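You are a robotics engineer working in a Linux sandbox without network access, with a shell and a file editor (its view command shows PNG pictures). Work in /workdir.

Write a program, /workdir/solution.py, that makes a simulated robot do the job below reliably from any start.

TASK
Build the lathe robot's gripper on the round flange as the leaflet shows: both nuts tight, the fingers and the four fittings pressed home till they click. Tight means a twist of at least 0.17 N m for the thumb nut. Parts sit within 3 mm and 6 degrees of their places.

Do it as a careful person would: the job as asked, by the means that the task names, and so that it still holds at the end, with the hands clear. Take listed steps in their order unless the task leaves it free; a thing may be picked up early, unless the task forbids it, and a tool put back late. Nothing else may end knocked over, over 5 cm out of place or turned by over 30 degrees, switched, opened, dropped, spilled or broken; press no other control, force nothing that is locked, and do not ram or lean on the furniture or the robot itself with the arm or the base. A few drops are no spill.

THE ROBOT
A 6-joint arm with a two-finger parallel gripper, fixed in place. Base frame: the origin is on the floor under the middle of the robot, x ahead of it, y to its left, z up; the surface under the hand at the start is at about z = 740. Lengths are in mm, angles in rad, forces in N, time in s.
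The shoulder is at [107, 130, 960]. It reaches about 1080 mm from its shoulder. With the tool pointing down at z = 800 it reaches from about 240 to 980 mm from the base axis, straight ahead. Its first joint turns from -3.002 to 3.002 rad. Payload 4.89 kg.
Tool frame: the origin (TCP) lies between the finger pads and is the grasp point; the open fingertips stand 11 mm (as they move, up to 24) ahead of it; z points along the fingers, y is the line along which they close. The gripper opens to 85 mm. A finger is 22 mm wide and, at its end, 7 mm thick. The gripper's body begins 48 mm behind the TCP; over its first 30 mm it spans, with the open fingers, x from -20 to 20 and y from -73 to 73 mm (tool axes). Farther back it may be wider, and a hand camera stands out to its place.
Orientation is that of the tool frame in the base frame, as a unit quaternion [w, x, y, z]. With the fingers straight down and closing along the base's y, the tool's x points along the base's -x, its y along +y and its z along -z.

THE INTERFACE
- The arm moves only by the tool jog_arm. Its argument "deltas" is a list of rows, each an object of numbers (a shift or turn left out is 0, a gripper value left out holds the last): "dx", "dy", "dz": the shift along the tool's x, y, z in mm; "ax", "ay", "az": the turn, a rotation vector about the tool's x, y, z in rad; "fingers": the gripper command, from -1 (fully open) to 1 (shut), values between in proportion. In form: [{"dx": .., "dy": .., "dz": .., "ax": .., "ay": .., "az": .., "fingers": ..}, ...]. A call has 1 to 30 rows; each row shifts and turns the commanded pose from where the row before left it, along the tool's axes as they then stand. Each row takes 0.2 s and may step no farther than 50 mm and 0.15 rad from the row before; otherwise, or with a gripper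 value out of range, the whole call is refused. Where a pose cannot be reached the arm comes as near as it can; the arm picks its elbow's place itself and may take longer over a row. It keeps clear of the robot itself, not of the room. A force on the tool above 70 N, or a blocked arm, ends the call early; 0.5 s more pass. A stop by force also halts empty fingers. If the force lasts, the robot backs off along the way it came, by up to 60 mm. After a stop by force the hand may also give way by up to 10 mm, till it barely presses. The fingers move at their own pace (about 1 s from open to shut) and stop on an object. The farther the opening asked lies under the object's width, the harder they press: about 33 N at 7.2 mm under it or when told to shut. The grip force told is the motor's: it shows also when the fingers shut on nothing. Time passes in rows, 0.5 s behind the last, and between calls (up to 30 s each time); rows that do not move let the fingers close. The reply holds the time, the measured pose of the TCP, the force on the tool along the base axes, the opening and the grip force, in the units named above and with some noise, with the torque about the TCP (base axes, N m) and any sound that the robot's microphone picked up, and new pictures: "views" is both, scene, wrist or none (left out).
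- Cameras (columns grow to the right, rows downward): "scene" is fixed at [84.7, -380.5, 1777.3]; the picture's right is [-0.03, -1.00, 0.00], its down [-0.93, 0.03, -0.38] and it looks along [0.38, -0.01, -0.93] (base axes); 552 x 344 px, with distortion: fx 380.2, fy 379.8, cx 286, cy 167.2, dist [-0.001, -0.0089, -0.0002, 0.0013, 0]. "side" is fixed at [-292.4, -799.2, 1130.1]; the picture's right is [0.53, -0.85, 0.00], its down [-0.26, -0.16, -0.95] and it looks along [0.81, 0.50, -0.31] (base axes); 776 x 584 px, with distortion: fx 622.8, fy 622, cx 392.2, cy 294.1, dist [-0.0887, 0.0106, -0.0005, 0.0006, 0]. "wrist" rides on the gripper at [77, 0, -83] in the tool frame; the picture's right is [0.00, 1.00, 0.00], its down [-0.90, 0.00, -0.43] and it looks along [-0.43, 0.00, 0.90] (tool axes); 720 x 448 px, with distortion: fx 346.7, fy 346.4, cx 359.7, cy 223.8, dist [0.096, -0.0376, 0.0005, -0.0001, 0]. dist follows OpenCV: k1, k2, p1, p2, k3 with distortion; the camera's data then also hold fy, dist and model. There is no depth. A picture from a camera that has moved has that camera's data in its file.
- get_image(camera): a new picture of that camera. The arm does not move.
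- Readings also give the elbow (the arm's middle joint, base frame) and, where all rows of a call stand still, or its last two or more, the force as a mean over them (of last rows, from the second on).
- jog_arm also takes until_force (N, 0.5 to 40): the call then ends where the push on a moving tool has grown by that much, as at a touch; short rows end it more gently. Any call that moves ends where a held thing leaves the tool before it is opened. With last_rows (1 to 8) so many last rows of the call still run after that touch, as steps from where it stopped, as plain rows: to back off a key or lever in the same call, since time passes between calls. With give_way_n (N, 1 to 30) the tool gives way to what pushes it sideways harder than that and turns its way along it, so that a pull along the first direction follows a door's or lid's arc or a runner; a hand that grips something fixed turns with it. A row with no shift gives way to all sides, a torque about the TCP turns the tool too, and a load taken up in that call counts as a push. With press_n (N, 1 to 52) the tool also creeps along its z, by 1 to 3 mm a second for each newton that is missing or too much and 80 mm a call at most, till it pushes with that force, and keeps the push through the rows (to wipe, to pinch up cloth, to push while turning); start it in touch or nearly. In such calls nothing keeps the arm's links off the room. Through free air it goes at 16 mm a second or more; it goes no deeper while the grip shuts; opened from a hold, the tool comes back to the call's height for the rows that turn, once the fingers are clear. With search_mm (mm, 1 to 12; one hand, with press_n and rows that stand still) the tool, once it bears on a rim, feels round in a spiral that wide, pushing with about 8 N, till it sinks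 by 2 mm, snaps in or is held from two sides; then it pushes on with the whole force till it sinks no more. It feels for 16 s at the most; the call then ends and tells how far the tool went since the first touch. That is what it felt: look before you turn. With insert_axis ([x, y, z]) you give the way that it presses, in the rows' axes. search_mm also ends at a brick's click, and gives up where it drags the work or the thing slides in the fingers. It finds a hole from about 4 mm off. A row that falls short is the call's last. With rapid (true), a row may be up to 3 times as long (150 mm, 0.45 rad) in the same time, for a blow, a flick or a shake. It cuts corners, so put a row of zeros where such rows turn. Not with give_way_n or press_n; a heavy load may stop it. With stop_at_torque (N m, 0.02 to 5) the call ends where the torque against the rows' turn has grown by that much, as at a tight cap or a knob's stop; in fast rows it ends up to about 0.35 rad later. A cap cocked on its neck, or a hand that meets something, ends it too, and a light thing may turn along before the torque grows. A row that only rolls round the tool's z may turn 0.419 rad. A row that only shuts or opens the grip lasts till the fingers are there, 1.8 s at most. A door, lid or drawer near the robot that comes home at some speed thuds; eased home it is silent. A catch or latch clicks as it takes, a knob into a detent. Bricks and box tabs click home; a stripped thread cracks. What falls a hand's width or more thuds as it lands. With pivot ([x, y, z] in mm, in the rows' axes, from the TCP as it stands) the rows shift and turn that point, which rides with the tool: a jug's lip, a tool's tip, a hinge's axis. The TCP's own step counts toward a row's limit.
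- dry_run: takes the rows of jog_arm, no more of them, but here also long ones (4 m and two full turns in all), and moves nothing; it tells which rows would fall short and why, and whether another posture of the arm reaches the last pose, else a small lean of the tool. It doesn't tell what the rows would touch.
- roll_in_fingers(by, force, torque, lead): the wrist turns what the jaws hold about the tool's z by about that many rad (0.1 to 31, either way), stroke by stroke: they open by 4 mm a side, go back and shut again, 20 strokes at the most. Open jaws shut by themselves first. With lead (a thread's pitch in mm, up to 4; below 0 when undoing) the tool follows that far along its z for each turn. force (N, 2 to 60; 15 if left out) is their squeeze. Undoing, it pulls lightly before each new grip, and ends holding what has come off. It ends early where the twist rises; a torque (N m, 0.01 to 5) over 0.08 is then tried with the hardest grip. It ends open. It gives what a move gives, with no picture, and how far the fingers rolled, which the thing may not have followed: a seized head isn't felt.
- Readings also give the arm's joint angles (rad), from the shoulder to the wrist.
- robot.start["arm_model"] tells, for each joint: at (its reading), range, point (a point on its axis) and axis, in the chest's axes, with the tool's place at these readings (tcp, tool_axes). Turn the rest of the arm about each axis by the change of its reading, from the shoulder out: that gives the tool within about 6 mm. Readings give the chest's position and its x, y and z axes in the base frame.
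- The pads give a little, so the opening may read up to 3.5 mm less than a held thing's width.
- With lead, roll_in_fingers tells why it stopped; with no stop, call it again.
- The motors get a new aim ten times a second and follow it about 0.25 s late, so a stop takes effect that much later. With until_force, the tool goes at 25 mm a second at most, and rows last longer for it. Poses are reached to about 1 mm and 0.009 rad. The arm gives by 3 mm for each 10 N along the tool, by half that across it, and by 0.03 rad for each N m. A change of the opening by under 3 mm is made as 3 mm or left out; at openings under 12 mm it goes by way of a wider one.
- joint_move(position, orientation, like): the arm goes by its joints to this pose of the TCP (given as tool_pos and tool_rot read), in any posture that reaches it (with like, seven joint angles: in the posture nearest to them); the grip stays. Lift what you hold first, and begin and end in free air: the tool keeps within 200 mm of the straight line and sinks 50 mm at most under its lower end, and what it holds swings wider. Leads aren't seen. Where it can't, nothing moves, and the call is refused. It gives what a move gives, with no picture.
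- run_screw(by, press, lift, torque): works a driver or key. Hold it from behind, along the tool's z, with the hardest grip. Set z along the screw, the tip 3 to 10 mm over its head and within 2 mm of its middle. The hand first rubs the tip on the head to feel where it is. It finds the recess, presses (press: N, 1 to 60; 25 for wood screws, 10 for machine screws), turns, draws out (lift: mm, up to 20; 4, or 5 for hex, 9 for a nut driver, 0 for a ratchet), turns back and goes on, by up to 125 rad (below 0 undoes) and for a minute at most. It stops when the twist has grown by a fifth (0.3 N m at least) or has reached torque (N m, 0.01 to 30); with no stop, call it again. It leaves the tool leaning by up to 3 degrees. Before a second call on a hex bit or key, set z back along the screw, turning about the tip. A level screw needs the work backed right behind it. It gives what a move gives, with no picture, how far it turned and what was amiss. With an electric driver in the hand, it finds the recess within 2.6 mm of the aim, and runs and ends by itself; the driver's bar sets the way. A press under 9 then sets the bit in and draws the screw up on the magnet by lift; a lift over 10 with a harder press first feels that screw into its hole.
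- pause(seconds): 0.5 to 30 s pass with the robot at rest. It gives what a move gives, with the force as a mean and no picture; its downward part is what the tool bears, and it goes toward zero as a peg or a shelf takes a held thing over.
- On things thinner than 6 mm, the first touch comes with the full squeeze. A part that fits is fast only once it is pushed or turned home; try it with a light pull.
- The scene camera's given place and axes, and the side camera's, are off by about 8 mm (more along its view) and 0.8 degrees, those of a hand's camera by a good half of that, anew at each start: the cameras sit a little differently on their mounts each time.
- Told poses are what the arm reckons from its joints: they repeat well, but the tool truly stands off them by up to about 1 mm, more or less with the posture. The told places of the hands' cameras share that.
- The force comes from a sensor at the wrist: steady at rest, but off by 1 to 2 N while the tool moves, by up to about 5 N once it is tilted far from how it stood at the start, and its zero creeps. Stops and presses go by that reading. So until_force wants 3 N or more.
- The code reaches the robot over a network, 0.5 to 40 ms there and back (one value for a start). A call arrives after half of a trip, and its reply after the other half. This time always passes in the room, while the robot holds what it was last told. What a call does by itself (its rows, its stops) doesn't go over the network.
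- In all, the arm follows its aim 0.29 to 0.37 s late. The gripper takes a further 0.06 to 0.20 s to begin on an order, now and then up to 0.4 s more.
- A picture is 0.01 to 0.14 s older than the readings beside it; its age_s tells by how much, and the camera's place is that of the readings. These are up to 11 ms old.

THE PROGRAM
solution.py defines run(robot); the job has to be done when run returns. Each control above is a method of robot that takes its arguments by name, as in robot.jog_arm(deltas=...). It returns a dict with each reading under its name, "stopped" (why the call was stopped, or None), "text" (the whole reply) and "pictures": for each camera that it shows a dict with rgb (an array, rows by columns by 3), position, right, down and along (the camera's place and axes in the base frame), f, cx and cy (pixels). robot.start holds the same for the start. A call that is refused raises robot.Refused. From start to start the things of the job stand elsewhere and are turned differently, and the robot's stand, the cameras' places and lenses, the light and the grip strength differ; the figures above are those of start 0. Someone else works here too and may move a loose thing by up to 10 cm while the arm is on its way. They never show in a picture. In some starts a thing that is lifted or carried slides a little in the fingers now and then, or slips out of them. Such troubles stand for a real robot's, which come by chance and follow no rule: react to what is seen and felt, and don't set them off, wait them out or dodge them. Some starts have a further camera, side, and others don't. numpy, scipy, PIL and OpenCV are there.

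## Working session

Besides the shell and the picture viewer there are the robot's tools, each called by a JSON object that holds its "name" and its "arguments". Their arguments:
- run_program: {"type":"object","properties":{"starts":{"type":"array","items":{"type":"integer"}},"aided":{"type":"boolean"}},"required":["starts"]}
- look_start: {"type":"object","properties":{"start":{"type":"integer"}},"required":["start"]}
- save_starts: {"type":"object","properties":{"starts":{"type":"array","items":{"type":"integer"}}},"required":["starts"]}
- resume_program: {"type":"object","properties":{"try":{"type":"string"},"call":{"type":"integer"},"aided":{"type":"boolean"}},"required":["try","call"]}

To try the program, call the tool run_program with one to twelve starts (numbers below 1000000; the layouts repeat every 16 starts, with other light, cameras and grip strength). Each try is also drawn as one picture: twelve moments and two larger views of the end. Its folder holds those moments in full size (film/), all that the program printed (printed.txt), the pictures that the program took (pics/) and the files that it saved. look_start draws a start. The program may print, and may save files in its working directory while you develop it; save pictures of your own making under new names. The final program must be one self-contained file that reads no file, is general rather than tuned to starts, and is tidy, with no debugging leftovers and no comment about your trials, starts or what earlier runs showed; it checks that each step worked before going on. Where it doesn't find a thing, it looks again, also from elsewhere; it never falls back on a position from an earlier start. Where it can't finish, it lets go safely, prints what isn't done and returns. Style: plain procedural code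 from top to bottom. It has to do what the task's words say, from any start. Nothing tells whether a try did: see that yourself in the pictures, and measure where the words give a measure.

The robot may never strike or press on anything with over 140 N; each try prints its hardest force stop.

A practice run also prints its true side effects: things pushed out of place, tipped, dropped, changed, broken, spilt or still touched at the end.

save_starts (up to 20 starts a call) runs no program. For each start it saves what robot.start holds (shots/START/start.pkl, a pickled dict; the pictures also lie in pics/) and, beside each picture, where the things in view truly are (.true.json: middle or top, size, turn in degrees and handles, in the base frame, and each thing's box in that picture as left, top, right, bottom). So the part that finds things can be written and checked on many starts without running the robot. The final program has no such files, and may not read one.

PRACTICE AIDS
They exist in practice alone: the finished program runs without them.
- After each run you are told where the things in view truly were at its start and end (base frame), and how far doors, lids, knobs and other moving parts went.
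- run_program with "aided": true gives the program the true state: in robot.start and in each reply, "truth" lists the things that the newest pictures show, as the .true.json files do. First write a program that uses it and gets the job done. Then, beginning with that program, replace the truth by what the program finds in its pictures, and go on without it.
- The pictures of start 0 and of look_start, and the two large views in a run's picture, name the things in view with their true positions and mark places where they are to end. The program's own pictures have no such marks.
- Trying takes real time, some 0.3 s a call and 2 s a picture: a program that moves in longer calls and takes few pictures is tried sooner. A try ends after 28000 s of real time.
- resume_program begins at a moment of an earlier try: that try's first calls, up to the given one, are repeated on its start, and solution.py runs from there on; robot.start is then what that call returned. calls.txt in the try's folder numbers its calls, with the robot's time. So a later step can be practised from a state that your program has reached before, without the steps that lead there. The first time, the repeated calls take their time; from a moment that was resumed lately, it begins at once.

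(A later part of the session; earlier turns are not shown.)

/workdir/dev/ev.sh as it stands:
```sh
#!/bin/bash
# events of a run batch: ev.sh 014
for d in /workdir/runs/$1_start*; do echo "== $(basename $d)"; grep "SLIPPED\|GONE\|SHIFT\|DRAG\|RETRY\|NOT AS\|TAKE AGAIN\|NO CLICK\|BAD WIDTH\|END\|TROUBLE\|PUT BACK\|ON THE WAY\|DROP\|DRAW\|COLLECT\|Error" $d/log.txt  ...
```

{"name": "run_program", "arguments": {"starts": [96,97,98,99,101,102,103,104,105,106,107,108]}}

```text
start 96: the program ran to its end; ended at 1249 s after 637 calls; force stops 0; side effects: none; picture: runs/021_start96/film.png
truly, at the start (base frame, mm): coil spring middle [528.0, -80.0, 747.0], turned -7.0 degrees; cylinder housing middle [425.0, -221.0, 755.0], turned -149.0 degrees; piston middle [775.0, -152.0, 758.0], turned -176.0 degrees; jaw guide middle [615.0, -212.0, 752.0], turned 60.0 degrees; brass wedge middle [757.0, -222.0, 748.0], turned 81.0 degrees; cover plate middle [652.0, 4.0, 744.0], turned -56.0 degrees; sliding jaw middle [592.0, -337.0, 761.0], turned 31.0 degrees; grip pad middle [361.0, -371.0, 756.0], turned 38.0 degrees; sliding jaw middle [309.0, -510.0, 761.0], turned -20.0 degrees; grip pad middle [127.0, -534.0, 756.0], turned -129.0 degrees; gripper finger middle [400.0, -697.0, 764.0], turned 105.0 degrees; thumb nut middle [409.0, -419.0, 756.0], turned 38.0 degrees; gripper finger middle [330.0, -695.0, 764.0], turned -152.0 degrees; thumb nut middle [224.0, -561.0, 756.0], turned -13.0 degrees; red air valve middle [407.0, -607.0, 760.0], turned -120.0 degrees; brass nozzle middle [394.0, -560.0, 784.0], turned -135.0 degrees
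truly, at the end (base frame, mm): coil spring middle [487.0, -347.0, 783.0], turned -52.0 degrees; cylinder housing middle [488.0, -347.0, 791.0], turned 45.0 degrees; piston middle [487.0, -347.0, 808.0], turned 140.0 degrees; jaw guide middle [487.0, -346.0, 818.0], turned 45.0 degrees; brass wedge middle [487.0, -347.0, 820.0], turned 45.0 degrees; cover plate middle [488.0, -346.0, 834.0], turned -135.0 degrees; sliding jaw middle [472.0, -361.0, 833.0], turned -135.0 degrees; grip pad middle [474.0, -359.0, 874.0], turned -135.0 degrees; sliding jaw middle [503.0, -331.0, 833.0], turned 45.0 degrees; grip pad middle [499.0, -333.0, 874.0], turned 45.0 degrees; gripper finger middle [470.0, -363.0, 862.0], turned -134.0 degrees; thumb nut middle [451.0, -383.0, 854.0], turned -143.0 degrees; gripper finger middle [504.0, -329.0, 862.0], turned 45.0 degrees; thumb nut middle [525.0, -310.0, 854.0], turned -73.0 degrees; red air valve middle [429.0, -332.0, 783.0], turned -68.0 degrees; brass nozzle middle [547.0, -361.0, 802.0], turned -102.0 degrees
The gripper is built.

start 97: the program ran to its end; ended at 1180 s after 618 calls; force stops 0; side effects: none; picture: runs/021_start97/film.png
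truly, at the start (base frame, mm): coil spring middle [647.0, -321.0, 747.0], turned -129.0 degrees; cylinder housing middle [640.0, -144.0, 755.0], turned 178.0 degrees; piston middle [842.0, -281.0, 758.0], turned 1.0 degrees; jaw guide middle [435.0, -229.0, 752.0], turned 3.0 degrees; brass wedge middle [706.0, -51.0, 748.0], turned 46.0 degrees; cover plate middle [838.0, -180.0, 744.0], turned 41.0 degrees; sliding jaw middle [495.0, -621.0, 761.0], turned 138.0 degrees; grip pad middle [590.0, -493.0, 756.0], turned -171.0 degrees; sliding jaw middle [286.0, -579.0, 761.0], turned 94.0 degrees; grip pad middle [223.0, -380.0, 756.0], turned 126.0 degrees; gripper finger middle [373.0, -400.0, 764.0], turned -66.0 degrees; thumb nut middle [300.0, -700.0, 756.0], turned -137.0 degrees; gripper finger middle [526.0, -713.0, 764.0], turned -43.0 degrees; thumb nut middle [139.0, -544.0, 756.0], turned -39.0 degrees; red air valve middle [436.0, -360.0, 760.0], turned -56.0 degrees; brass nozzle middle [430.0, -596.0, 784.0], turned -135.0 degrees
truly, at the end (base frame, mm): coil spring middle [524.0, -381.0, 783.0], turned -97.0 degrees; cylinder housing middle [523.0, -381.0, 791.0], turned 45.0 degrees; piston middle [523.0, -381.0, 808.0], turned -13.0 degrees; jaw guide middle [523.0, -381.0, 818.0], turned -135.0 degrees; brass wedge middle [523.0, -381.0, 820.0], turned -135.0 degrees; cover plate middle [523.0, -381.0, 834.0], turned -135.0 degrees; sliding jaw middle [509.0, -396.0, 833.0], turned -135.0 degrees; grip pad middle [512.0, -393.0, 874.0], turned -135.0 degrees; sliding jaw middle [538.0, -366.0, 833.0], turned 45.0 degrees; grip pad middle [536.0, -369.0, 874.0], turned 45.0 degrees; gripper finger middle [508.0, -397.0, 862.0], turned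 -136.0 degrees; thumb nut middle [487.0, -418.0, 854.0], turned 156.0 degrees; gripper finger middle [540.0, -365.0, 862.0], turned 45.0 degrees; thumb nut middle [560.0, -345.0, 854.0], turned -99.0 degrees; red air valve middle [464.0, -368.0, 783.0], turned -101.0 degrees; brass nozzle middle [583.0, -396.0, 802.0], turned -103.0 degrees
The gripper is built.

start 98: the program ran to its end; ended at 1151 s after 626 calls; force stops 0; side effects: none; picture: runs/021_start98/film.png
truly, at the start (base frame, mm): coil spring middle [960.0, -293.0, 747.0], turned -51.0 degrees; cylinder housing middle [596.0, -162.0, 755.0], turned 61.0 degrees; piston middle [821.0, -172.0, 758.0], turned 171.0 degrees; jaw guide middle [446.0, -312.0, 752.0], turned -153.0 degrees; brass wedge middle [779.0, -342.0, 748.0], turned 22.0 degrees; cover plate middle [681.0, -294.0, 744.0], turned -129.0 degrees; sliding jaw middle [334.0, -620.0, 761.0], turned 138.0 degrees; grip pad middle [611.0, -752.0, 756.0], turned 5.0 degrees; sliding jaw middle [476.0, -532.0, 761.0], turned -176.0 degrees; grip pad middle [243.0, -572.0, 756.0], turned 78.0 degrees; gripper finger middle [648.0, -505.0, 764.0], turned -7.0 degrees; thumb nut middle [543.0, -529.0, 756.0], turned 168.0 degrees; gripper finger middle [414.0, -433.0, 764.0], turned 131.0 degrees; thumb nut middle [263.0, -699.0, 756.0], turned 30.0 degrees; red air valve middle [542.0, -262.0, 760.0], turned 92.0 degrees; brass nozzle middle [465.0, -631.0, 784.0], turned -135.0 degrees
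truly, at the end (base frame, mm): coil spring middle [559.0, -417.0, 783.0], turned -125.0 degrees; cylinder housing middle [558.0, -417.0, 791.0], turned 45.0 degrees; piston middle [558.0, -417.0, 808.0], turned 155.0 degrees; jaw guide middle [558.0, -417.0, 818.0], turned 45.0 degrees; brass wedge middle [558.0, -417.0, 820.0], turned -135.0 degrees; cover plate middle [558.0, -417.0, 834.0], turned -135.0 degrees; sliding jaw middle [572.0, -403.0, 833.0], turned 45.0 degrees; grip pad middle [569.0, -405.0, 874.0], turned 44.0 degrees; sliding jaw middle [543.0, -432.0, 833.0], turned -135.0 degrees; grip pad middle [545.0, -429.0, 874.0], turned -135.0 degrees; gripper finger middle [542.0, -433.0, 862.0], turned -135.0 degrees; thumb nut middle [522.0, -454.0, 854.0], turned 137.0 degrees; gripper finger middle [574.0, -401.0, 862.0], turned 45.0 degrees; thumb nut middle [596.0, -380.0, 854.0], turned -28.0 degrees; red air valve middle [499.0, -403.0, 783.0], turned 78.0 degrees; brass nozzle middle [618.0, -431.0, 802.0], turned -104.0 degrees
The gripper is built.

start 99: the program ran to its end; ended at 1032 s after 560 calls; force stops 0; side effects: none; picture: runs/021_start99/film.png
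truly, at the start (base frame, mm): coil spring middle [547.0, -152.0, 747.0], turned 147.0 degrees; cylinder housing middle [755.0, 29.0, 755.0], turned 85.0 degrees; piston middle [483.0, -197.0, 758.0], turned 81.0 degrees; jaw guide middle [688.0, -185.0, 752.0], turned -33.0 degrees; brass wedge middle [822.0, -134.0, 748.0], turned 78.0 degrees; cover plate middle [911.0, -237.0, 744.0], turned 126.0 degrees; sliding jaw middle [566.0, -450.0, 761.0], turned -124.0 degrees; grip pad middle [238.0, -601.0, 756.0], turned -44.0 degrees; sliding jaw middle [169.0, -531.0, 761.0], turned -41.0 degrees; grip pad middle [289.0, -382.0, 756.0], turned 99.0 degrees; gripper finger middle [343.0, -253.0, 764.0], turned 107.0 degrees; thumb nut middle [418.0, -379.0, 756.0], turned 173.0 degrees; gripper finger middle [468.0, -630.0, 764.0], turned -116.0 degrees; thumb nut middle [464.0, -423.0, 756.0], turned -41.0 degrees; red air valve middle [746.0, -388.0, 760.0], turned -104.0 degrees; brass nozzle middle [465.0, -560.0, 784.0], turned -135.0 degrees
truly, at the end (base frame, mm): coil spring middle [559.0, -346.0, 783.0], turned 175.0 degrees; cylinder housing middle [559.0, -346.0, 791.0], turned 45.0 degrees; piston middle [559.0, -346.0, 808.0], turned 82.0 degrees; jaw guide middle [559.0, -346.0, 818.0], turned -135.0 degrees; brass wedge middle [559.0, -346.0, 820.0], turned 45.0 degrees; cover plate middle [559.0, -346.0, 834.0], turned 45.0 degrees; sliding jaw middle [545.0, -361.0, 833.0], turned -135.0 degrees; grip pad middle [570.0, -333.0, 874.0], turned 41.0 degrees; sliding jaw middle [574.0, -331.0, 833.0], turned 45.0 degrees; grip pad middle [548.0, -358.0, 874.0], turned -135.0 degrees; gripper finger middle [543.0, -362.0, 862.0], turned -135.0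 degrees; thumb nut middle [596.0, -309.0, 854.0], turned -128.0 degrees; gripper finger middle [575.0, -329.0, 862.0], turned 44.0 degrees; thumb nut middle [522.0, -383.0, 854.0], turned -86.0 degrees; red air valve middle [499.0, -332.0, 783.0], turned -106.0 degrees; brass nozzle middle [618.0, -360.0, 802.0], turned -120.0 degrees
The gripper is built.

start 101: the program ran to its end; ended at 1161 s after 629 calls; force stops 0; side effects: none; picture: runs/021_start101/film.png
truly, at the start (base frame, mm): coil spring middle [776.0, -172.0, 747.0], turned -41.0 degrees; cylinder housing middle [497.0, -182.0, 755.0], turned -178.0 degrees; piston middle [813.0, -109.0, 758.0], turned 99.0 degrees; jaw guide middle [606.0, 10.0, 752.0], turned -49.0 degrees; brass wedge middle [683.0, -117.0, 748.0], turned 63.0 degrees; cover plate middle [645.0, -289.0, 744.0], turned 86.0 degrees; sliding jaw middle [273.0, -370.0, 761.0], turned -150.0 degrees; grip pad middle [386.0, -351.0, 756.0], turned 118.0 degrees; sliding jaw middle [151.0, -587.0, 761.0], turned -70.0 degrees; grip pad middle [345.0, -408.0, 756.0], turned 80.0 degrees; gripper finger middle [566.0, -433.0, 764.0], turned 47.0 degrees; thumb nut middle [405.0, -478.0, 756.0], turned 56.0 degrees; gripper finger middle [295.0, -427.0, 764.0], turned 65.0 degrees; thumb nut middle [239.0, -573.0, 756.0], turned -82.0 degrees; red air valve middle [612.0, -400.0, 760.0], turned 95.0 degrees; brass nozzle middle [394.0, -560.0, 784.0], turned -135.0 degrees
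truly, at the end (base frame, mm): coil spring middle [488.0, -346.0, 783.0], turned -86.0 degrees; cylinder housing middle [488.0, -346.0, 791.0], turned 45.0 degrees; piston middle [489.0, -346.0, 808.0], turned 53.0 degrees; jaw guide middle [488.0, -346.0, 818.0], turned -135.0 degrees; brass wedge middle [488.0, -346.0, 820.0], turned -135.0 degrees; cover plate middle [488.0, -347.0, 834.0], turned 45.0 degrees; sliding jaw middle [473.0, -361.0, 833.0], turned -135.0 degrees; grip pad middle [501.0, -334.0, 874.0], turned 46.0 degrees; sliding jaw middle [503.0, -332.0, 833.0], turned 45.0 degrees; grip pad middle [476.0, -358.0, 874.0], turned -135.0 degrees; gripper finger middle [504.0, -330.0, 862.0], turned 45.0 degrees; thumb nut middle [451.0, -383.0, 854.0], turned -67.0 degrees; gripper finger middle [472.0, -362.0, 862.0], turned -135.0 degrees; thumb nut middle [525.0, -310.0, 854.0], turned -139.0 degrees; red air valve middle [429.0, -332.0, 783.0], turned 81.0 degrees; brass nozzle middle [547.0, -360.0, 802.0], turned -103.0 degrees
The gripper is built.

start 102: the program ran to its end; ended at 1163 s after 633 calls; force stops 0; side effects: none; picture: runs/021_start102/film.png
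truly, at the start (base frame, mm): coil spring middle [705.0, -401.0, 747.0], turned 67.0 degrees; cylinder housing middle [734.0, -260.0, 755.0], turned 9.0 degrees; piston middle [1025.0, -277.0, 758.0], turned -56.0 degrees; jaw guide middle [945.0, -111.0, 752.0], turned 130.0 degrees; brass wedge middle [846.0, -111.0, 748.0], turned 26.0 degrees; cover plate middle [868.0, -386.0, 744.0], turned 170.0 degrees; sliding jaw middle [535.0, -722.0, 761.0], turned 13.0 degrees; grip pad middle [471.0, -615.0, 756.0], turned -65.0 degrees; sliding jaw middle [607.0, -609.0, 761.0], turned -108.0 degrees; grip pad middle [564.0, -561.0, 756.0], turned -74.0 degrees; gripper finger middle [452.0, -331.0, 764.0], turned -29.0 degrees; thumb nut middle [585.0, -656.0, 756.0], turned -78.0 degrees; gripper finger middle [754.0, -487.0, 764.0], turned -40.0 degrees; thumb nut middle [444.0, -491.0, 756.0], turned -141.0 degrees; red air valve middle [642.0, -320.0, 760.0], turned -177.0 degrees; brass nozzle middle [500.0, -666.0, 784.0], turned -135.0 degrees
truly, at the end (base frame, mm): coil spring middle [593.0, -452.0, 783.0], turned 125.0 degrees; cylinder housing middle [594.0, -453.0, 791.0], turned -135.0 degrees; piston middle [594.0, -453.0, 808.0], turned -98.0 degrees; jaw guide middle [594.0, -453.0, 818.0], turned 45.0 degrees; brass wedge middle [594.0, -453.0, 820.0], turned -136.0 degrees; cover plate middle [595.0, -453.0, 834.0], turned 45.0 degrees; sliding jaw middle [610.0, -438.0, 833.0], turned 45.0 degrees; grip pad middle [582.0, -465.0, 874.0], turned -135.0 degrees; sliding jaw middle [579.0, -468.0, 833.0], turned -135.0 degrees; grip pad middle [606.0, -440.0, 874.0], turned 45.0 degrees; gripper finger middle [611.0, -436.0, 862.0], turned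 45.0 degrees; thumb nut middle [631.0, -416.0, 854.0], turned -166.0 degrees; gripper finger middle [577.0, -470.0, 862.0], turned -135.0 degrees; thumb nut middle [557.0, -489.0, 854.0], turned 123.0 degrees; red air valve middle [535.0, -438.0, 783.0], turned 168.0 degrees; brass nozzle middle [653.0, -467.0, 802.0], turned -120.0 degrees
The gripper is built.

start 103: the program ran to its end; ended at 1167 s after 632 calls; force stops 0; side effects: none; picture: runs/021_start103/film.png
truly, at the start (base frame, mm): coil spring middle [706.0, -270.0, 747.0], turned 41.0 degrees; cylinder housing middle [1023.0, -275.0, 755.0], turned 87.0 degrees; piston middle [668.0, -210.0, 758.0], turned 132.0 degrees; jaw guide middle [812.0, 62.0, 752.0], turned 94.0 degrees; brass wedge middle [909.0, -82.0, 748.0], turned 87.0 degrees; cover plate middle [726.0, -83.0, 744.0], turned 17.0 degrees; sliding jaw middle [479.0, -375.0, 761.0], turned -73.0 degrees; grip pad middle [625.0, -501.0, 756.0], turned 99.0 degrees; sliding jaw middle [438.0, -328.0, 761.0], turned -119.0 degrees; grip pad middle [372.0, -358.0, 756.0], turned -107.0 degrees; gripper finger middle [494.0, -148.0, 764.0], turned -126.0 degrees; thumb nut middle [540.0, -647.0, 756.0], turned -167.0 degrees; gripper finger middle [313.0, -626.0, 764.0], turned 101.0 degrees; thumb nut middle [309.0, -370.0, 756.0], turned 30.0 degrees; red air valve middle [593.0, -465.0, 760.0], turned 98.0 degrees; brass nozzle middle [500.0, -525.0, 784.0], turned -135.0 degrees
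truly, at the end (base frame, mm): coil spring middle [594.0, -311.0, 783.0], turned -169.0 degrees; cylinder housing middle [594.0, -311.0, 791.0], turned -135.0 degrees; piston middle [594.0, -311.0, 808.0], turned 150.0 degrees; jaw guide middle [594.0, -311.0, 818.0], turned -135.0 degrees; brass wedge middle [594.0, -311.0, 820.0], turned -135.0 degrees; cover plate middle [594.0, -312.0, 834.0], turned 45.0 degrees; sliding jaw middle [579.0, -326.0, 833.0], turned -135.0 degrees; grip pad middle [581.0, -324.0, 874.0], turned -135.0 degrees; sliding jaw middle [608.0, -296.0, 833.0], turned 45.0 degrees; grip pad middle [605.0, -299.0, 874.0], turned 45.0 degrees; gripper finger middle [577.0, -327.0, 862.0], turned -135.0 degrees; thumb nut middle [557.0, -348.0, 854.0], turned 104.0 degrees; gripper finger middle [610.0, -295.0, 862.0], turned 45.0 degrees; thumb nut middle [631.0, -274.0, 854.0], turned -24.0 degrees; red air valve middle [535.0, -297.0, 783.0], turned 99.0 degrees; brass nozzle middle [653.0, -325.0, 802.0], turned -120.0 degrees
The gripper is built.

start 104: the program ran to its end; ended at 3460 s after 1990 calls; force stops 0; side effects: none; picture: runs/021_start104/film.png
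truly, at the start (base frame, mm): coil spring middle [937.0, -191.0, 747.0], turned 32.0 degrees; cylinder housing middle [645.0, -64.0, 755.0], turned -27.0 degrees; piston middle [859.0, -254.0, 758.0], turned -146.0 degrees; jaw guide middle [464.0, -236.0, 752.0], turned 93.0 degrees; brass wedge middle [778.0, -36.0, 748.0], turned 22.0 degrees; cover plate middle [807.0, -170.0, 744.0], turned -136.0 degrees; sliding jaw middle [351.0, -419.0, 761.0], turned 69.0 degrees; grip pad middle [393.0, -689.0, 756.0], turned -118.0 degrees; sliding jaw middle [681.0, -372.0, 761.0], turned -174.0 degrees; grip pad middle [275.0, -476.0, 756.0], turned 162.0 degrees; gripper finger middle [409.0, -437.0, 764.0], turned 42.0 degrees; thumb nut middle [508.0, -625.0, 756.0], turned 29.0 degrees; gripper finger middle [456.0, -470.0, 764.0], turned 89.0 degrees; thumb nut middle [366.0, -622.0, 756.0], turned 42.0 degrees; red air valve middle [731.0, -274.0, 760.0], turned 20.0 degrees; brass nozzle middle [500.0, -525.0, 784.0], turned -135.0 degrees
truly, at the end (base frame, mm): coil spring middle [937.0, -191.0, 747.0], turned 32.0 degrees; cylinder housing middle [645.0, -64.0, 755.0], turned -27.0 degrees; piston middle [859.0, -254.0, 758.0], turned -146.0 degrees; jaw guide middle [464.0, -236.0, 752.0], turned 93.0 degrees; brass wedge middle [778.0, -36.0, 748.0], turned 22.0 degrees; cover plate middle [807.0, -170.0, 744.0], turned -136.0 degrees; sliding jaw middle [351.0, -419.0, 761.0], turned 69.0 degrees; grip pad middle [393.0, -689.0, 756.0], turned -118.0 degrees; sliding jaw middle [681.0, -372.0, 761.0], turned -174.0 degrees; grip pad middle [275.0, -476.0, 756.0], turned 162.0 degrees; gripper finger middle [409.0, -437.0, 764.0], turned 42.0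 degrees; thumb nut middle [508.0, -625.0, 756.0], turned 29.0 degrees; gripper finger middle [456.0, -470.0, 764.0], turned 89.0 degrees; thumb nut middle [366.0, -622.0, 756.0], turned 42.0 degrees; red air valve middle [731.0, -274.0, 760.0], turned 20.0 degrees; brass nozzle middle [190.0, -615.0, 779.0], turned -164.0 degrees
Not done: the brass nozzle was not found. Still to fit: brass nozzle, red valve, blue valve, spring, housing, piston, jaw guide, wedge, jaw, jaw, cover, nut, nut, finger, finger, pad, pad.

start 105: the program ran to its end; ended at 1115 s after 573 calls; force stops 0; side effects: none; picture: runs/021_start105/film.png
truly, at the start (base frame, mm): coil spring middle [526.0, -291.0, 747.0], turned 168.0 degrees; cylinder housing middle [562.0, -108.0, 755.0], turned 131.0 degrees; piston middle [862.0, -308.0, 758.0], turned 120.0 degrees; jaw guide middle [646.0, -305.0, 752.0], turned -165.0 degrees; brass wedge middle [627.0, -16.0, 748.0], turned -21.0 degrees; cover plate middle [729.0, -131.0, 744.0], turned -30.0 degrees; sliding jaw middle [363.0, -251.0, 761.0], turned -108.0 degrees; grip pad middle [248.0, -509.0, 756.0], turned -99.0 degrees; sliding jaw middle [94.0, -686.0, 761.0], turned -166.0 degrees; grip pad middle [306.0, -521.0, 756.0], turned 63.0 degrees; gripper finger middle [236.0, -413.0, 764.0], turned -44.0 degrees; thumb nut middle [333.0, -407.0, 756.0], turned -32.0 degrees; gripper finger middle [171.0, -722.0, 764.0], turned 22.0 degrees; thumb nut middle [192.0, -456.0, 756.0], turned -160.0 degrees; red air valve middle [386.0, -504.0, 760.0], turned -29.0 degrees; brass nozzle middle [359.0, -596.0, 784.0], turned -135.0 degrees
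truly, at the end (base frame, mm): coil spring middle [453.0, -381.0, 783.0], turned 63.0 degrees; cylinder housing middle [453.0, -382.0, 791.0], turned 45.0 degrees; piston middle [453.0, -381.0, 808.0], turned 44.0 degrees; jaw guide middle [453.0, -381.0, 818.0], turned 45.0 degrees; brass wedge middle [453.0, -381.0, 820.0], turned -135.0 degrees; cover plate middle [453.0, -381.0, 834.0], turned -135.0 degrees; sliding jaw middle [437.0, -396.0, 833.0], turned -135.0 degrees; grip pad middle [466.0, -370.0, 874.0], turned 45.0 degrees; sliding jaw middle [469.0, -367.0, 833.0], turned 45.0 degrees; grip pad middle [440.0, -393.0, 874.0], turned -135.0 degrees; gripper finger middle [436.0, -397.0, 862.0], turned -135.0 degrees; thumb nut middle [416.0, -418.0, 854.0], turned -135.0 degrees; gripper finger middle [470.0, -365.0, 862.0], turned 45.0 degrees; thumb nut middle [489.0, -345.0, 854.0], turned 143.0 degrees; red air valve middle [393.0, -368.0, 783.0], turned -13.0 degrees; brass nozzle middle [512.0, -396.0, 802.0], turned -120.0 degrees
The gripper is built.

start 106: the program ran to its end; ended at 1300 s after 661 calls; force stops 0; side effects: none; picture: runs/021_start106/film.png
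truly, at the start (base frame, mm): coil spring middle [686.0, 14.0, 747.0], turned -11.0 degrees; cylinder housing middle [619.0, -120.0, 755.0], turned 54.0 degrees; piston middle [789.0, 62.0, 758.0], turned 94.0 degrees; jaw guide middle [735.0, -198.0, 752.0], turned -151.0 degrees; brass wedge middle [893.0, -174.0, 748.0], turned 115.0 degrees; cover plate middle [824.0, -271.0, 744.0], turned -124.0 degrees; sliding jaw middle [537.0, -592.0, 761.0], turned 157.0 degrees; grip pad middle [435.0, -247.0, 756.0], turned 111.0 degrees; sliding jaw middle [761.0, -354.0, 761.0], turned -160.0 degrees; grip pad middle [607.0, -446.0, 756.0], turned -72.0 degrees; gripper finger middle [683.0, -434.0, 764.0], turned 5.0 degrees; thumb nut middle [274.0, -445.0, 756.0], turned -48.0 degrees; gripper finger middle [422.0, -633.0, 764.0], turned 126.0 degrees; thumb nut middle [559.0, -422.0, 756.0], turned 50.0 degrees; red air valve middle [476.0, -416.0, 760.0], turned -35.0 degrees; brass nozzle middle [500.0, -525.0, 784.0], turned -135.0 degrees
truly, at the end (base frame, mm): coil spring middle [594.0, -311.0, 783.0], turned -12.0 degrees; cylinder housing middle [594.0, -311.0, 791.0], turned 45.0 degrees; piston middle [594.0, -311.0, 808.0], turned 47.0 degrees; jaw guide middle [594.0, -311.0, 818.0], turned -135.0 degrees; brass wedge middle [594.0, -311.0, 820.0], turned -135.0 degrees; cover plate middle [594.0, -311.0, 834.0], turned -135.0 degrees; sliding jaw middle [608.0, -295.0, 833.0], turned 45.0 degrees; grip pad middle [605.0, -298.0, 874.0], turned 45.0 degrees; sliding jaw middle [580.0, -325.0, 833.0], turned -136.0 degrees; grip pad middle [582.0, -322.0, 874.0], turned -137.0 degrees; gripper finger middle [578.0, -326.0, 862.0], turned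 -136.0 degrees; thumb nut middle [631.0, -274.0, 854.0], turned 27.0 degrees; gripper finger middle [610.0, -294.0, 862.0], turned 45.0 degrees; thumb nut middle [557.0, -348.0, 854.0], turned 167.0 degrees; red air valve middle [535.0, -297.0, 783.0], turned -17.0 degrees; brass nozzle middle [653.0, -325.0, 802.0], turned -120.0 degrees
The gripper is built.

start 107: the program ran to its end; ended at 1146 s after 586 calls; force stops 0; side effects: none; picture: runs/021_start107/film.png
truly, at the start (base frame, mm): coil spring middle [707.0, -16.0, 747.0], turned 139.0 degrees; cylinder housing middle [587.0, -116.0, 755.0], turned 153.0 degrees; piston middle [811.0, -41.0, 758.0], turned -74.0 degrees; jaw guide middle [773.0, -237.0, 752.0], turned 6.0 degrees; brass wedge middle [470.0, -282.0, 748.0], turned -14.0 degrees; cover plate middle [958.0, -87.0, 744.0], turned 118.0 degrees; sliding jaw middle [331.0, -553.0, 761.0], turned -94.0 degrees; grip pad middle [367.0, -372.0, 756.0], turned 19.0 degrees; sliding jaw middle [235.0, -445.0, 761.0], turned -18.0 degrees; grip pad middle [211.0, -577.0, 756.0], turned -146.0 degrees; gripper finger middle [504.0, -452.0, 764.0], turned 137.0 degrees; thumb nut middle [554.0, -442.0, 756.0], turned -136.0 degrees; gripper finger middle [407.0, -539.0, 764.0], turned 171.0 degrees; thumb nut middle [617.0, -431.0, 756.0], turned -21.0 degrees; red air valve middle [534.0, -233.0, 760.0], turned -175.0 degrees; brass nozzle middle [465.0, -560.0, 784.0], turned -135.0 degrees
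truly, at the end (base frame, mm): coil spring middle [559.0, -347.0, 783.0], turned 154.0 degrees; cylinder housing middle [558.0, -347.0, 791.0], turned 45.0 degrees; piston middle [559.0, -347.0, 808.0], turned -105.0 degrees; jaw guide middle [558.0, -347.0, 818.0], turned -135.0 degrees; brass wedge middle [558.0, -346.0, 820.0], turned -135.0 degrees; cover plate middle [558.0, -346.0, 834.0], turned 45.0 degrees; sliding jaw middle [543.0, -362.0, 833.0], turned -135.0 degrees; grip pad middle [545.0, -359.0, 874.0], turned -137.0 degrees; sliding jaw middle [572.0, -332.0, 833.0], turned 45.0 degrees; grip pad middle [569.0, -334.0, 874.0], turned 45.0 degrees; gripper finger middle [574.0, -330.0, 862.0], turned 45.0 degrees; thumb nut middle [522.0, -383.0, 854.0], turned -18.0 degrees; gripper finger middle [542.0, -363.0, 862.0], turned -135.0 degrees; thumb nut middle [595.0, -310.0, 854.0], turned -139.0 degrees; red air valve middle [499.0, -332.0, 783.0], turned -173.0 degrees; brass nozzle middle [618.0, -361.0, 802.0], turned -120.0 degrees
The gripper is built.

start 108: the program ran to its end; ended at 1387 s after 766 calls; force stops 0; side effects: none; picture: runs/021_start108/film.png
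truly, at the start (base frame, mm): coil spring middle [920.0, -428.0, 747.0], turned -122.0 degrees; cylinder housing middle [591.0, -229.0, 755.0], turned 91.0 degrees; piston middle [877.0, -170.0, 758.0], turned -110.0 degrees; jaw guide middle [780.0, -276.0, 752.0], turned -109.0 degrees; brass wedge middle [912.0, -278.0, 748.0], turned -56.0 degrees; cover plate middle [848.0, -393.0, 744.0], turned -146.0 degrees; sliding jaw middle [347.0, -442.0, 761.0], turned 70.0 degrees; grip pad middle [737.0, -541.0, 756.0], turned 129.0 degrees; sliding jaw middle [424.0, -458.0, 761.0], turned 99.0 degrees; grip pad middle [459.0, -418.0, 756.0], turned -35.0 degrees; gripper finger middle [344.0, -711.0, 764.0], turned -74.0 degrees; thumb nut middle [541.0, -321.0, 756.0], turned 140.0 degrees; gripper finger middle [617.0, -663.0, 764.0], turned -57.0 degrees; thumb nut middle [540.0, -742.0, 756.0], turned -8.0 degrees; red air valve middle [292.0, -505.0, 760.0], turned -107.0 degrees; brass nozzle middle [536.0, -631.0, 784.0], turned -135.0 degrees
truly, at the end (base frame, mm): coil spring middle [629.0, -418.0, 783.0], turned -113.0 degrees; cylinder housing middle [629.0, -417.0, 791.0], turned 45.0 degrees; piston middle [629.0, -417.0, 808.0], turned -142.0 degrees; jaw guide middle [630.0, -417.0, 818.0], turned -135.0 degrees; brass wedge middle [630.0, -417.0, 820.0], turned -135.0 degrees; cover plate middle [629.0, -417.0, 834.0], turned 45.0 degrees; sliding jaw middle [644.0, -402.0, 833.0], turned 45.0 degrees; grip pad middle [641.0, -405.0, 874.0], turned 45.0 degrees; sliding jaw middle [614.0, -432.0, 833.0], turned -135.0 degrees; grip pad middle [617.0, -429.0, 874.0], turned -135.0 degrees; gripper finger middle [646.0, -401.0, 862.0],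 turned 45.0 degrees; thumb nut middle [593.0, -454.0, 854.0], turned 35.0 degrees; gripper finger middle [613.0, -433.0, 862.0], turned -135.0 degrees; thumb nut middle [666.0, -380.0, 854.0], turned 53.0 degrees; red air valve middle [570.0, -403.0, 783.0], turned -79.0 degrees; brass nozzle middle [689.0, -431.0, 802.0], turned -120.0 degrees
The gripper is built.
```

```bash
cd /workdir; bash dev/ev.sh 021 | cut -c1-700; echo; grep -v "^$" runs/021_start104/log.txt | cut -c1-170 | sed -n 1,90p
```

```text
== 021_start101
NOT AS IT WAS wedge;GONE wedge;SHIFT finger 28.0 [-240. 70. -36.] 1.0 [0.81 0.81];SHIFT pad 26.0 [ 260. -150. -36.] 1.0 [10.03 10.03];END 1160.7 real 1303
== 021_start102
SHIFT piston 9.97 [-260. -50. -36.] 1.0 [30.01 30.01];NOT AS IT WAS nut;GONE nut;SHIFT pad 26.0 [ 200. -130. -36.] 1.0 [10.03 10.03];END 1162.8 real 1262
== 021_start103
DRAG housing [-103.92 60. 0. ];SLIPPED nut [ 244.24 -159.65 24.6 ] [ 243.79 -159.66 -36. ];SHIFT nut 21.94 [ 340. -150. -36.] 1.0 [37.89 40.01];END 1167.0 real 1360
== 021_start104
SLIPPED brass nozzle [ 8.75 57.21 88.5 ] [217.51 84.85 -31. ];SHIFT brass nozzle 15.95 [480. -50. -36.] 1.0 [55.17 40.01];2 GONE brass nozzle;SHIFT brass nozzle 11.97 [480. -50. -36.] 1.0 [19.9 20.02];SHIFT brass nozzle 11.97 [480. -50. -36.] 1.0 [19.92 20.02];4 GONE brass nozzle;SHIFT brass nozzle 11.97 [480. -50. -36.] 1.0 [19.94 20.02];SHIFT brass nozzle 11.97 [480. -50. -36.] 1.0 [19.9 20.02];3 GONE brass nozzle;SHIFT brass nozzle 15.95 [480. -50. -36.] 1.0 [19.87 20.02];SHIFT brass nozzle 15.95 [480. -50. -36.] 1.0 [19.9 20.02];SHIFT brass nozzle 15.95 [480. -50. -36.] 1.0 [19.89 20.02];SHIFT brass nozzle 15.95 [480. -50. -36.] 1.0 [19.99 20.02];PUT BACK;GONE brass nozzle;SHIFT brass no
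== 021_start105
END 1115.2 real 1273
== 021_start106
NOT AS IT WAS spring;2 GONE spring;2 PUT BACK;SHIFT finger 28.0 [480. 110. -36.] 1.0 [20.02 20.02];RETRY pad;END 1300.0 real 1620
== 021_start107
SHIFT finger 28.0 [-180. -150. -36.] 1.0 [20.02 20.02];END 1145.8 real 1418
== 021_start108
SLIPPED blue valve [116.47 -50.89 29.8 ] [316.66 -50.22 -36. ];SHIFT blue valve 15.95 [ 360. -130. -36.] 1.0 [37.2 50. ];SHIFT spring 21.04 [-340. -150. -36.] 1.0 [10.03 10.03];SLIPPED wedge [-299.53 102.18 -5.5 ] [-298.15 102.01 -36. ];SLIPPED jaw [ 212.68 -178.51 -1.7 ] [ 217.44 -182.3 -36. ];SHIFT jaw 24.24 [ 280. -150. -36.] 1.0 [40.01 50. ];SLIPPED jaw [107.74 -65.2 33.09] [ 280.35 -151.33 -36. ];SLIPPED finger [216.46 3.94 4.5 ] [409.81 5.99 -36. ];END 1386.5 real 1553
== 021_start96
SLIPPED red valve [162.45 58.37 10.7 ] [242.37 126.03 -36. ];SHIFT red valve 15.95 [480. 50. -36.] 1.0 [33.23 60. ];NOT AS IT WAS red valve;SHIFT red valve 15.95 [480. 50. -36.] 1.0 [40.01 50. ];END 1249.1 real 1445
== 021_start97
NOT AS IT WAS housing;GONE housing;SHIFT finger 28.0 [240. -70. -36.] 1.0 [10.03 10.03];RETRY pad;END 1180.1 real 1521
== 021_start98
SHIFT spring 21.04 [-480. -90. -36.] 1.0 [10.03 10.03];SHIFT pad 26.0 [460. 30. -36.] 1.0 [10.03 10.03];END 1150.8 real 1372
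== 021_start99
END 1032.4 real 1165

    4.8 [ 621.6 -341.8 1014. ] [-0.8, -0.8, -0.9] 85.2  
photo 1
    7.6 [ 650.7 -186.9  920.3] [0.2, -0.5, 0.3] 85.2  
photo 2
    9.7 [ 482.9 -386.6  919.8] [0.3, 0.3, -0.2] 85.2  
photo 3
    11.1 [ 536.8 -260.1  894.2] [0.5, 0.6, 0.4] 85.2  
photo 4
    14.7 [ 574.2 -325.   910.7] [0.7, 0.0, -0.1] 85.2  
photo 5
    16.2 [ 587.4 -259.4  909.2] [0.3, 0.1, -0.2] 85.2  
photo 6
    22.8 [ 545.6 -310.4  908.2] [0.1, 0.4, 0.6] 85.2  
    23.6 [ 543.8 -312.   908.4] [0.3, 0.4, 0.5] 85.2  
photo 7
    25.1 [ 606.8 -286.9  910.7] [0.7, -0.2, 0.1] 85.2  
photo 8
calibrated [ 593.53 -309.88  776.11] [-1.03  4.15 -5.11] 0.84
    28.7 [ 606.6 -287.   910.7] [0.2, -0.3, 0.3] 0.0  
    29.8 [ 605.9 -286.7  975.1] [-0.1, -0.2, -0.2] 0.0  
    33.2 [ 518.3 -235.2  974.5] [-0.1, -1.3, -0.2] 0.0  
photo 9
    35.8 [772.2   6.3 974.8] [-0.3, -0.7, -0.1] 0.0  
photo 10
    37.5 [917.5 -67.2 975.4] [0.1, -0.1, 0.1] 0.0  
    38.3 [917.9 -67.3 952. ] [0.2, 0.1, 0.1] 0.0  
photo 11
    39.1 [918.  -67.2 967.9] [0.2, 0.1, -0.2] 0.0  
    41.3 [ 767.3 -270.7  968.3] [0.3, -0.1, -0.1] 0.0  
photo 12
    42.1 [ 767.3 -270.9  974.9] [0.0, -0.2, -0.1] 0.0  
    44.5 [ 590.6 -517.8  974.8] [-0.2, -0.2, -0.3] 0.0  
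photo 13
    46.6 [ 421.3 -702.8  974.9] [-0.1, -0.5, -0.3] 0.0  
photo 14
    48.7 [ 263.9 -503.   975.3] [-0.6, -0.7, -0.1] 0.0  
    49.5 [ 264.3 -503.4  975.3] [-0.2, -1.2, 0.2] 0.0  
photo 15
thing flange [-0.  0.  0.] 0 1.0 0.0
thing leaflet [-30. 210. -36.] -6 1.0 0.0
thing housing [-211.2 -138.7  -36. ] -72 1.0 0.84
thing cover [-249.7   50.6  -36. ] 179 1.0 0.64
thing jaw guide [  38.4 -145.2  -36. ] -132 1.0 0.76
thing rack [239.9  84.7 -36. ] -180 1.0 0.73
thing orange fitting [307.4  84.8 -31. ] -180 1.0 0.86
thing brass nozzle [217.4  84.7 -31. ] -180 1.0 0.85
thing finger [210.   14.8 -36. ] -136 1.0 0.71
thing finger [219.9 -42.  -36. ] 177 1.0 0.64
thing piston [-227.   146.7  -36. ] 135 1.0 0.68
thing jaw [-18.7 104.7 -36. ] -39 1.0 0.61
thing jaw [248.7 -95.7 -36. ] -158 1.0 0.61
thing spring [-327.7  157.6  -36. ] 135 1.0 0.6
thing wedge [-324.4  -63.8  -36. ] 156 1.0 0.84
thing nut [381.4  58.4 -36. ] 135 1.0 0.68
thing nut [282.4 160.8 -36. ] 135 1.0 0.68
thing pad [409.5 124.8 -36. ] 16 1.0 0.65
thing pad [ 341.5 -109.   -36. ] -63 1.0 0.68
thing blue valve [ 99.5 135.6 -36. ] 135 1.0 0.61
thing red valve [-122.9   70.7  -36. ] 135 1.0 0.71
STEP orange fitting
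    77.9 [ 671.7 -302.3  974.3] [-0.5, -0.8, -0.1] 0.0  
    78.7 [ 671.7 -302.4  965. ] [-0.2, -0.5, 0.3] 0.0  
photo 16
    80.0 [ 586.7 -387.2  964.9] [-0.1, -0.1, -0.1] 0.0  
photo 17
    82.1 [ 432.6 -581.   964.7] [0.3, 0.3, 0.0] 0.0  
    83.3 [ 432.3 -580.5  861.6] [0.2, -0.4, 0.4] 0.0  
photo 18
  # first orange fitting 18 [307.44  84.78 -31.  ] -180.0 found 0.88 ['red va/1.0/0:0.71', 'spring/0.0/73:0.04 spring/1.0/0:0.00 jaw/1.0/-18:-0.03', 'spring/0.0/118:0.08 
    88.7 [ 432.3 -580.3  861.8] [0.2, -0.3, 0.1] 22.8  
    89.9 [ 436.6 -587.6  861.7] [0.4, -0.7, 0.3] 22.8  
    90.7 [ 437.  -587.   851.3] [0.1, -0.2, 0.1] 22.8  
photo 19
  # last orange fitting 19 [307.42  85.3  -31.  ] 180.0 found 0.66 0.89
    95.2 [ 436.9 -587.6  829.8] [-0.4, -0.4, 0.0] 22.8  
    97.2 [ 437.1 -587.3  796.3] [0.1, 0.0, 0.2] 22.8  
    98.4 [ 437.1 -587.3  796.2] [0.2, -0.1, 0.3] 14.0  
    99.2 [ 437.1 -587.5  826.6] [0.6, -0.2, -0.1] 14.0  
photo 20
  # hand orange fitting 20 [307.55  85.64  -1.03] -179.9 found 0.59 [ 0.  -0.  -0.1] -0.0
    100.4 [ 437.2 -587.   846.4] [0.0, -0.2, -0.2] 14.0  
    102.6 [ 608.2 -368.3  906.1] [0.6, -0.2, -0.3] 14.0  
    105.4 [ 607.7 -368.6  852.4] [0.3, -0.1, 0.3] 14.0  
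photo 21
  # hand orange fitting 21 [32.04 51.88 24.93] -149.8 found 0.58 [ 0.  -0.  -0.1] -0.0
  # drift [-0.02 -0.31] 0.46
    107.1 [ 607.9 -369.2  830.9] [0.4, 0.0, 0.1] 14.0  
    107.9 [ 608.  -369.   829.6] [0.3, 0.1, 0.0] 14.0  
    109.4 [ 607.9 -369.2  815.5] [0.2, 0.0, 0.8] 14.0 stopped in row 1: the force on the tool changed by as much a 
foot 0.8 [ 0.16 -0.28]
```

View /workdir/runs/021_start104/film.png

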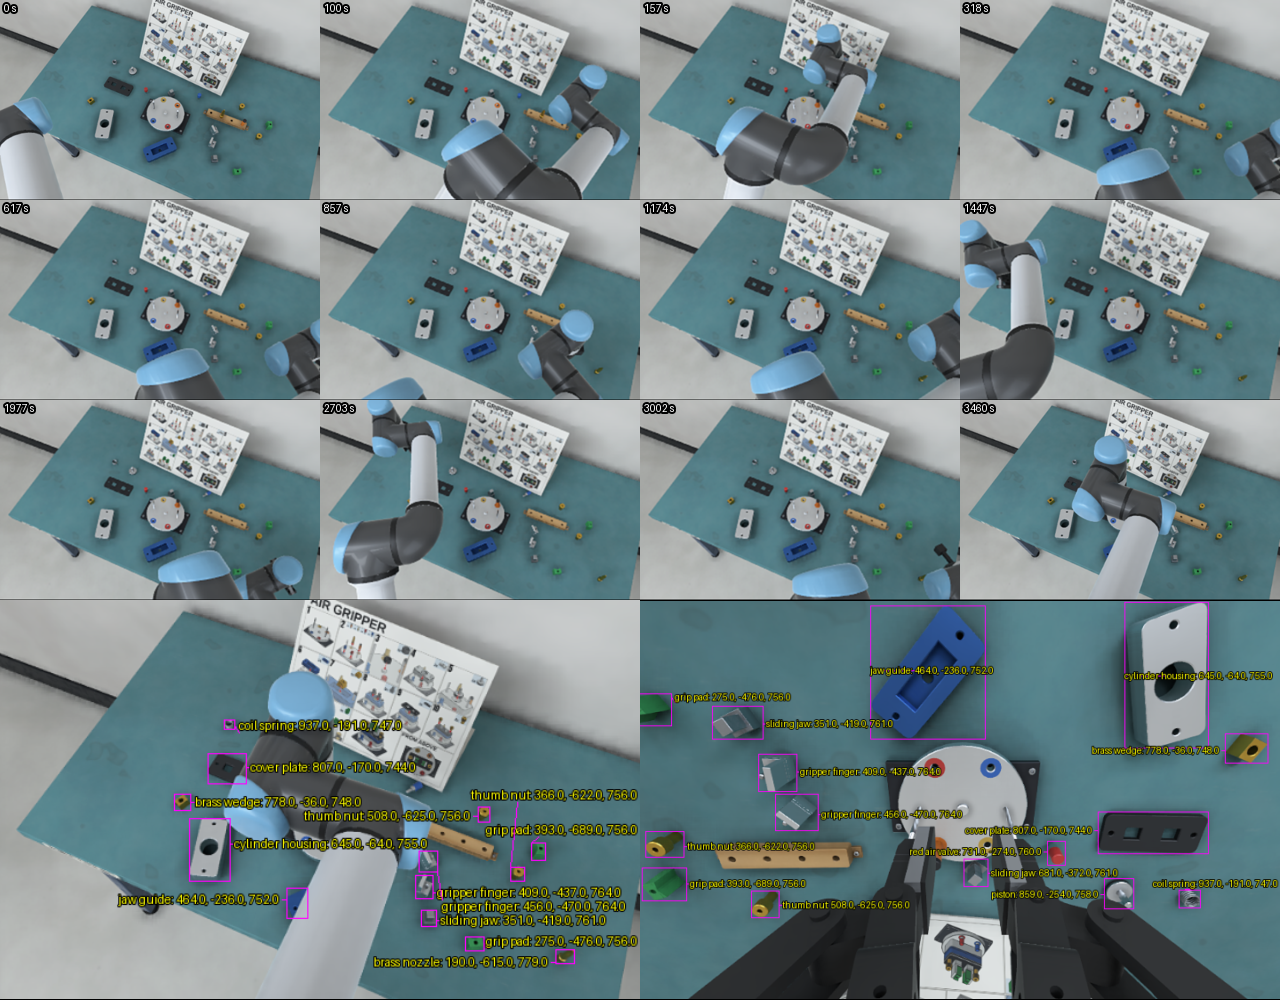

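```bash
cd /workdir; awk '/SLIPPED/{f=1} f' runs/021_start104/log.txt | grep -v "^ *[0-9.]* \[\|^photo\|^thing" | cut -c1-230 | sed -n 1,75p
```

```text
SLIPPED brass nozzle [ 8.75 57.21 88.5 ] [217.51  84.85 -31.  ]
  # first brass nozzle 31 [127.78 116.75 -26.3 ] -130.7 found 0.49 ['spring/0.0/12:0.34 jaw/-0.1/97:0.25 jaw/-0.2/-174:0.21', 'brass /-0.1/94:0.49 nut/-0.0/96:0.11 brass /1.0/0:0.11', 'blue v/0.0/100:0.47 blue v/1.0/0:0.40 blue v/
SHIFT brass nozzle 15.95 [480. -50. -36.] 1.0 [55.17 40.01]
  # last brass nozzle 32 [128.34 116.24 -26.3 ] -130.7 found 0.54 1.0
  # hand brass nozzle 33 [128.95 116.71   1.99] -130.6 found 0.53 [-0.5 -0.1  0.3] -0.0
  # hand brass nozzle 34 [481.1  -49.53  -9.5 ] 179.8 found 0.6 [-1.2 -0.1 -1.5] 0.0
set down at [-0.41 -0.43 -0.69] [ 0.31 -0.1  -0.06]
GONE brass nozzle
GONE brass nozzle
  # any brass nozzle 64 [480.44 -49.93 -36.05] 134.9 found 0.68 1.0
  # first brass nozzle 61 [480.44 -49.93 -36.05] 134.9 found 0.68 ['brass /1.0/-1:0.72 wedge/1.0/11:0.10 nut/1.0/0:0.08', 'brass /1.0/0:0.37 wedge/0.0/110:0.16 brass /-0.1/18:0.10', 'brass /1.0/0:0.37 wedge/0.0/110:0.16 brass /-0.
SHIFT brass nozzle 11.97 [480. -50. -36.] 1.0 [19.9  20.02]
  # last brass nozzle 65 [480.46 -49.91 -36.05] 134.9 found 0.74 1.0
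  # hand brass nozzle 66 [480.65 -49.55  -7.12] 135.0 found 0.49 [-0.2 -0.1  0.7] -0.0
  # hand brass nozzle 67 [480.13 -49.25 -12.05] -104.6 found 0.51 [-0.3 -0.1  0.7] -0.0
set down at [-0.62  0.6   0.17] [-0.28  0.17 -0.07]
  # any brass nozzle 72 [480.99 -49.91 -36.23] 134.8 found 0.66 1.0
  # first brass nozzle 69 [480.99 -49.91 -36.23] 134.8 found 0.66 ['brass /1.0/0:0.37 wedge/0.0/-81:0.14 brass /-0.1/17:0.08', 'brass /1.0/0:0.37 wedge/0.0/-81:0.14 brass /-0.1/17:0.08']
SHIFT brass nozzle 11.97 [480. -50. -36.] 1.0 [19.92 20.02]
  # last brass nozzle 73 [481.36 -49.84 -36.23] 135.2 found 0.69 1.0
  # hand brass nozzle 74 [482.01 -50.73  -6.6 ] 134.9 found 0.49 [-0.  -0.4 -0.1] -0.0
  # hand brass nozzle 75 [481.   -50.57 -11.65] 149.4 found 0.49 [-0.  -0.4 -0.1] -0.0
set down at [-0.21  0.1  -0.26] [ 0.22 -0.06  0.  ]
GONE brass nozzle
GONE brass nozzle
GONE brass nozzle
GONE brass nozzle
  # any brass nozzle 114 [479.71 -50.52 -36.32] 134.8 found 0.68 1.0
  # first brass nozzle 111 [479.71 -50.52 -36.32] 134.8 found 0.68 ['brass /1.0/1:0.72 nut/1.0/0:0.09 wedge/1.0/38:0.08', 'brass /1.0/0:0.39 wedge/0.0/-80:0.13 wedge/-0.2/31:0.13', 'brass /1.0/0:0.39 wedge/0.0/-80:0.13 wedge/-0.2/
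SHIFT brass nozzle 11.97 [480. -50. -36.] 1.0 [19.94 20.02]
  # last brass nozzle 115 [479.35 -50.09 -36.32] 135.1 found 0.69 1.0
  # hand brass nozzle 116 [479.45 -50.37  -6.65] 135.3 found 0.48 [-0.1  0.3 -0.4] -0.0
  # hand brass nozzle 117 [480.32 -49.67 -10.36] 45.1 found 0.49 [-0.1  0.3 -0.4] -0.0
set down at [ 0.19 -0.29 -0.6 ] [-0.11 -0.01  0.15]
  # any brass nozzle 122 [480.5  -50.7  -35.67] 134.9 found 0.66 1.0
  # first brass nozzle 119 [480.5  -50.7  -35.67] 134.9 found 0.66 ['spring/1.0/0:0.05 spring/0.0/135:0.04 jaw/1.0/59:-0.04', 'brass /1.0/0:0.36 wedge/0.0/-82:0.11 brass /-0.1/8:0.08', 'brass /1.0/0:0.36 wedge/0.0/-82:0.11 brass /
SHIFT brass nozzle 11.97 [480. -50. -36.] 1.0 [19.9  20.02]
  # last brass nozzle 123 [480.76 -50.61 -35.67] 134.7 found 0.72 1.0
  # hand brass nozzle 124 [480.45 -50.8   -9.75] 134.5 found 0.48 [-1.3  0.1  3.8] 0.7
  # hand brass nozzle 125 [480.47 -50.21 -11.13] 149.8 found 0.49 [ 0.   0.1 -0.1] 0.0
set down at [-0.11  0.33 -1.04] [ 0.06 -0.02 -0.08]
GONE brass nozzle
GONE brass nozzle
GONE brass nozzle
  # any brass nozzle 158 [480.29 -50.41 -36.54] 134.8 found 0.69 1.0
  # first brass nozzle 155 [480.29 -50.41 -36.54] 134.8 found 0.69 ['brass /1.0/0:0.73 wedge/1.0/64:0.12 nut/1.0/0:0.09', 'brass /1.0/0:0.35 wedge/0.0/-80:0.11 wedge/-0.2/179:0.09', 'brass /1.0/0:0.35 wedge/0.0/-80:0.11 wedge/-0.2
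SHIFT brass nozzle 15.95 [480. -50. -36.] 1.0 [19.87 20.02]
  # last brass nozzle 159 [480.41 -50.57 -36.54] 134.7 found 0.74 1.0
  # hand brass nozzle 160 [480.41 -51.67 -11.76] 134.7 found 0.41 [-1.6  0.   4.6] -0.0
  # hand brass nozzle 161 [480.8  -49.43 -11.14] -165.3 found 0.38 [-0.   0.1  0. ] -0.0
set down at [ 0.24 -0.59 -1.36] [ 0.07 -0.24 -0.26]
  # any brass nozzle 166 [479.53 -49.53 -36.17] 134.9 found 0.65 1.0
  # first brass nozzle 163 [479.53 -49.53 -36.17] 134.9 found 0.65 ['brass /1.0/0:0.33 wedge/-0.2/32:0.09 wedge/0.0/-81:0.08', 'brass /1.0/0:0.33 wedge/-0.2/32:0.09 wedge/0.0/-81:0.08']
SHIFT brass nozzle 15.95 [480. -50. -36.] 1.0 [19.9  20.02]
  # last brass nozzle 167 [479.62 -48.99 -36.17] 135.4 found 0.69 1.0
  # hand brass nozzle 168 [479.32 -48.45  -5.83] 135.3 found 0.6 [-0.2  0.  -0.6] 0.0
  # hand brass nozzle 169 [480.36 -49.84 -11.27] 104.7 found 0.61 [-0.2 -0.1 -0.6] 0.0
set down at [ 0.11  0.12 -0.3 ] [ 0.13  0.22 -0.19]
  # any brass nozzle 174 [479.78 -50.42 -36.26] 135.0 found 0.67 1.0
  # first brass nozzle 171 [479.78 -50.42 -36.26] 135.0 found 0.67 ['brass /1.0/0:0.33 wedge/0.0/110:0.12 nut/0.2/-105:0.09', 'brass /1.0/0:0.33 wedge/0.0/110:0.12 nut/0.2/-105:0.09']
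SHIFT brass nozzle 15.95 [480. -50. -36.] 1.0 [19.89 20.02]
  # last brass nozzle 175 [479.25 -49.84 -36.26] 136.0 found 0.68 1.0
  # hand brass nozzle 176 [479.15 -49.49  -5.65] 135.8 found 0.51 [-0.1 -0.1 -0.4] -0.0
  # hand brass nozzle 177 [480.67 -49.54 -10.91] 45.0 found 0.6 [-0.2 -0.1 -0.5] 0.0
set down at [ 0.73  0.3  -0.44] [-0.25 -0.34  0.04]
  # any brass nozzle 182 [480.03 -50.08 -36.33] 134.8 found 0.68 1.0
  # first brass nozzle 179 [480.03 -50.08 -36.33] 134.8 found 0.68 ['brass /1.0/0:0.36 wedge/0.0/-81:0.10 brass /-0.1/8:0.08', 'brass /1.0/0:0.36 wedge/0.0/-81:0.10 brass /-0.1/8:0.08']
SHIFT brass nozzle 15.95 [480. -50. -36.] 1.0 [19.99 20.02]
  # last brass nozzle 183 [480.09 -49.98 -36.33] 134.7 found 0.71 1.0
  # hand brass nozzle 184 [482.05 -51.7  -23.55] 134.5 found 0.45 [-5.9  0.  15.4] -4.8
PUT BACK
  # hand brass nozzle 185 [481.42 -50.52 -12.85] 134.5 found 0.43 [-0.2  0.   0.5] -0.4
set down at [-0.06 -0.34 -2.11] [-0.19  0.1  -0.31]
GONE brass nozzle
  # any brass nozzle 191 [480.09 -50.34 -24.15] -3.0 found 0.4 -0.25
```

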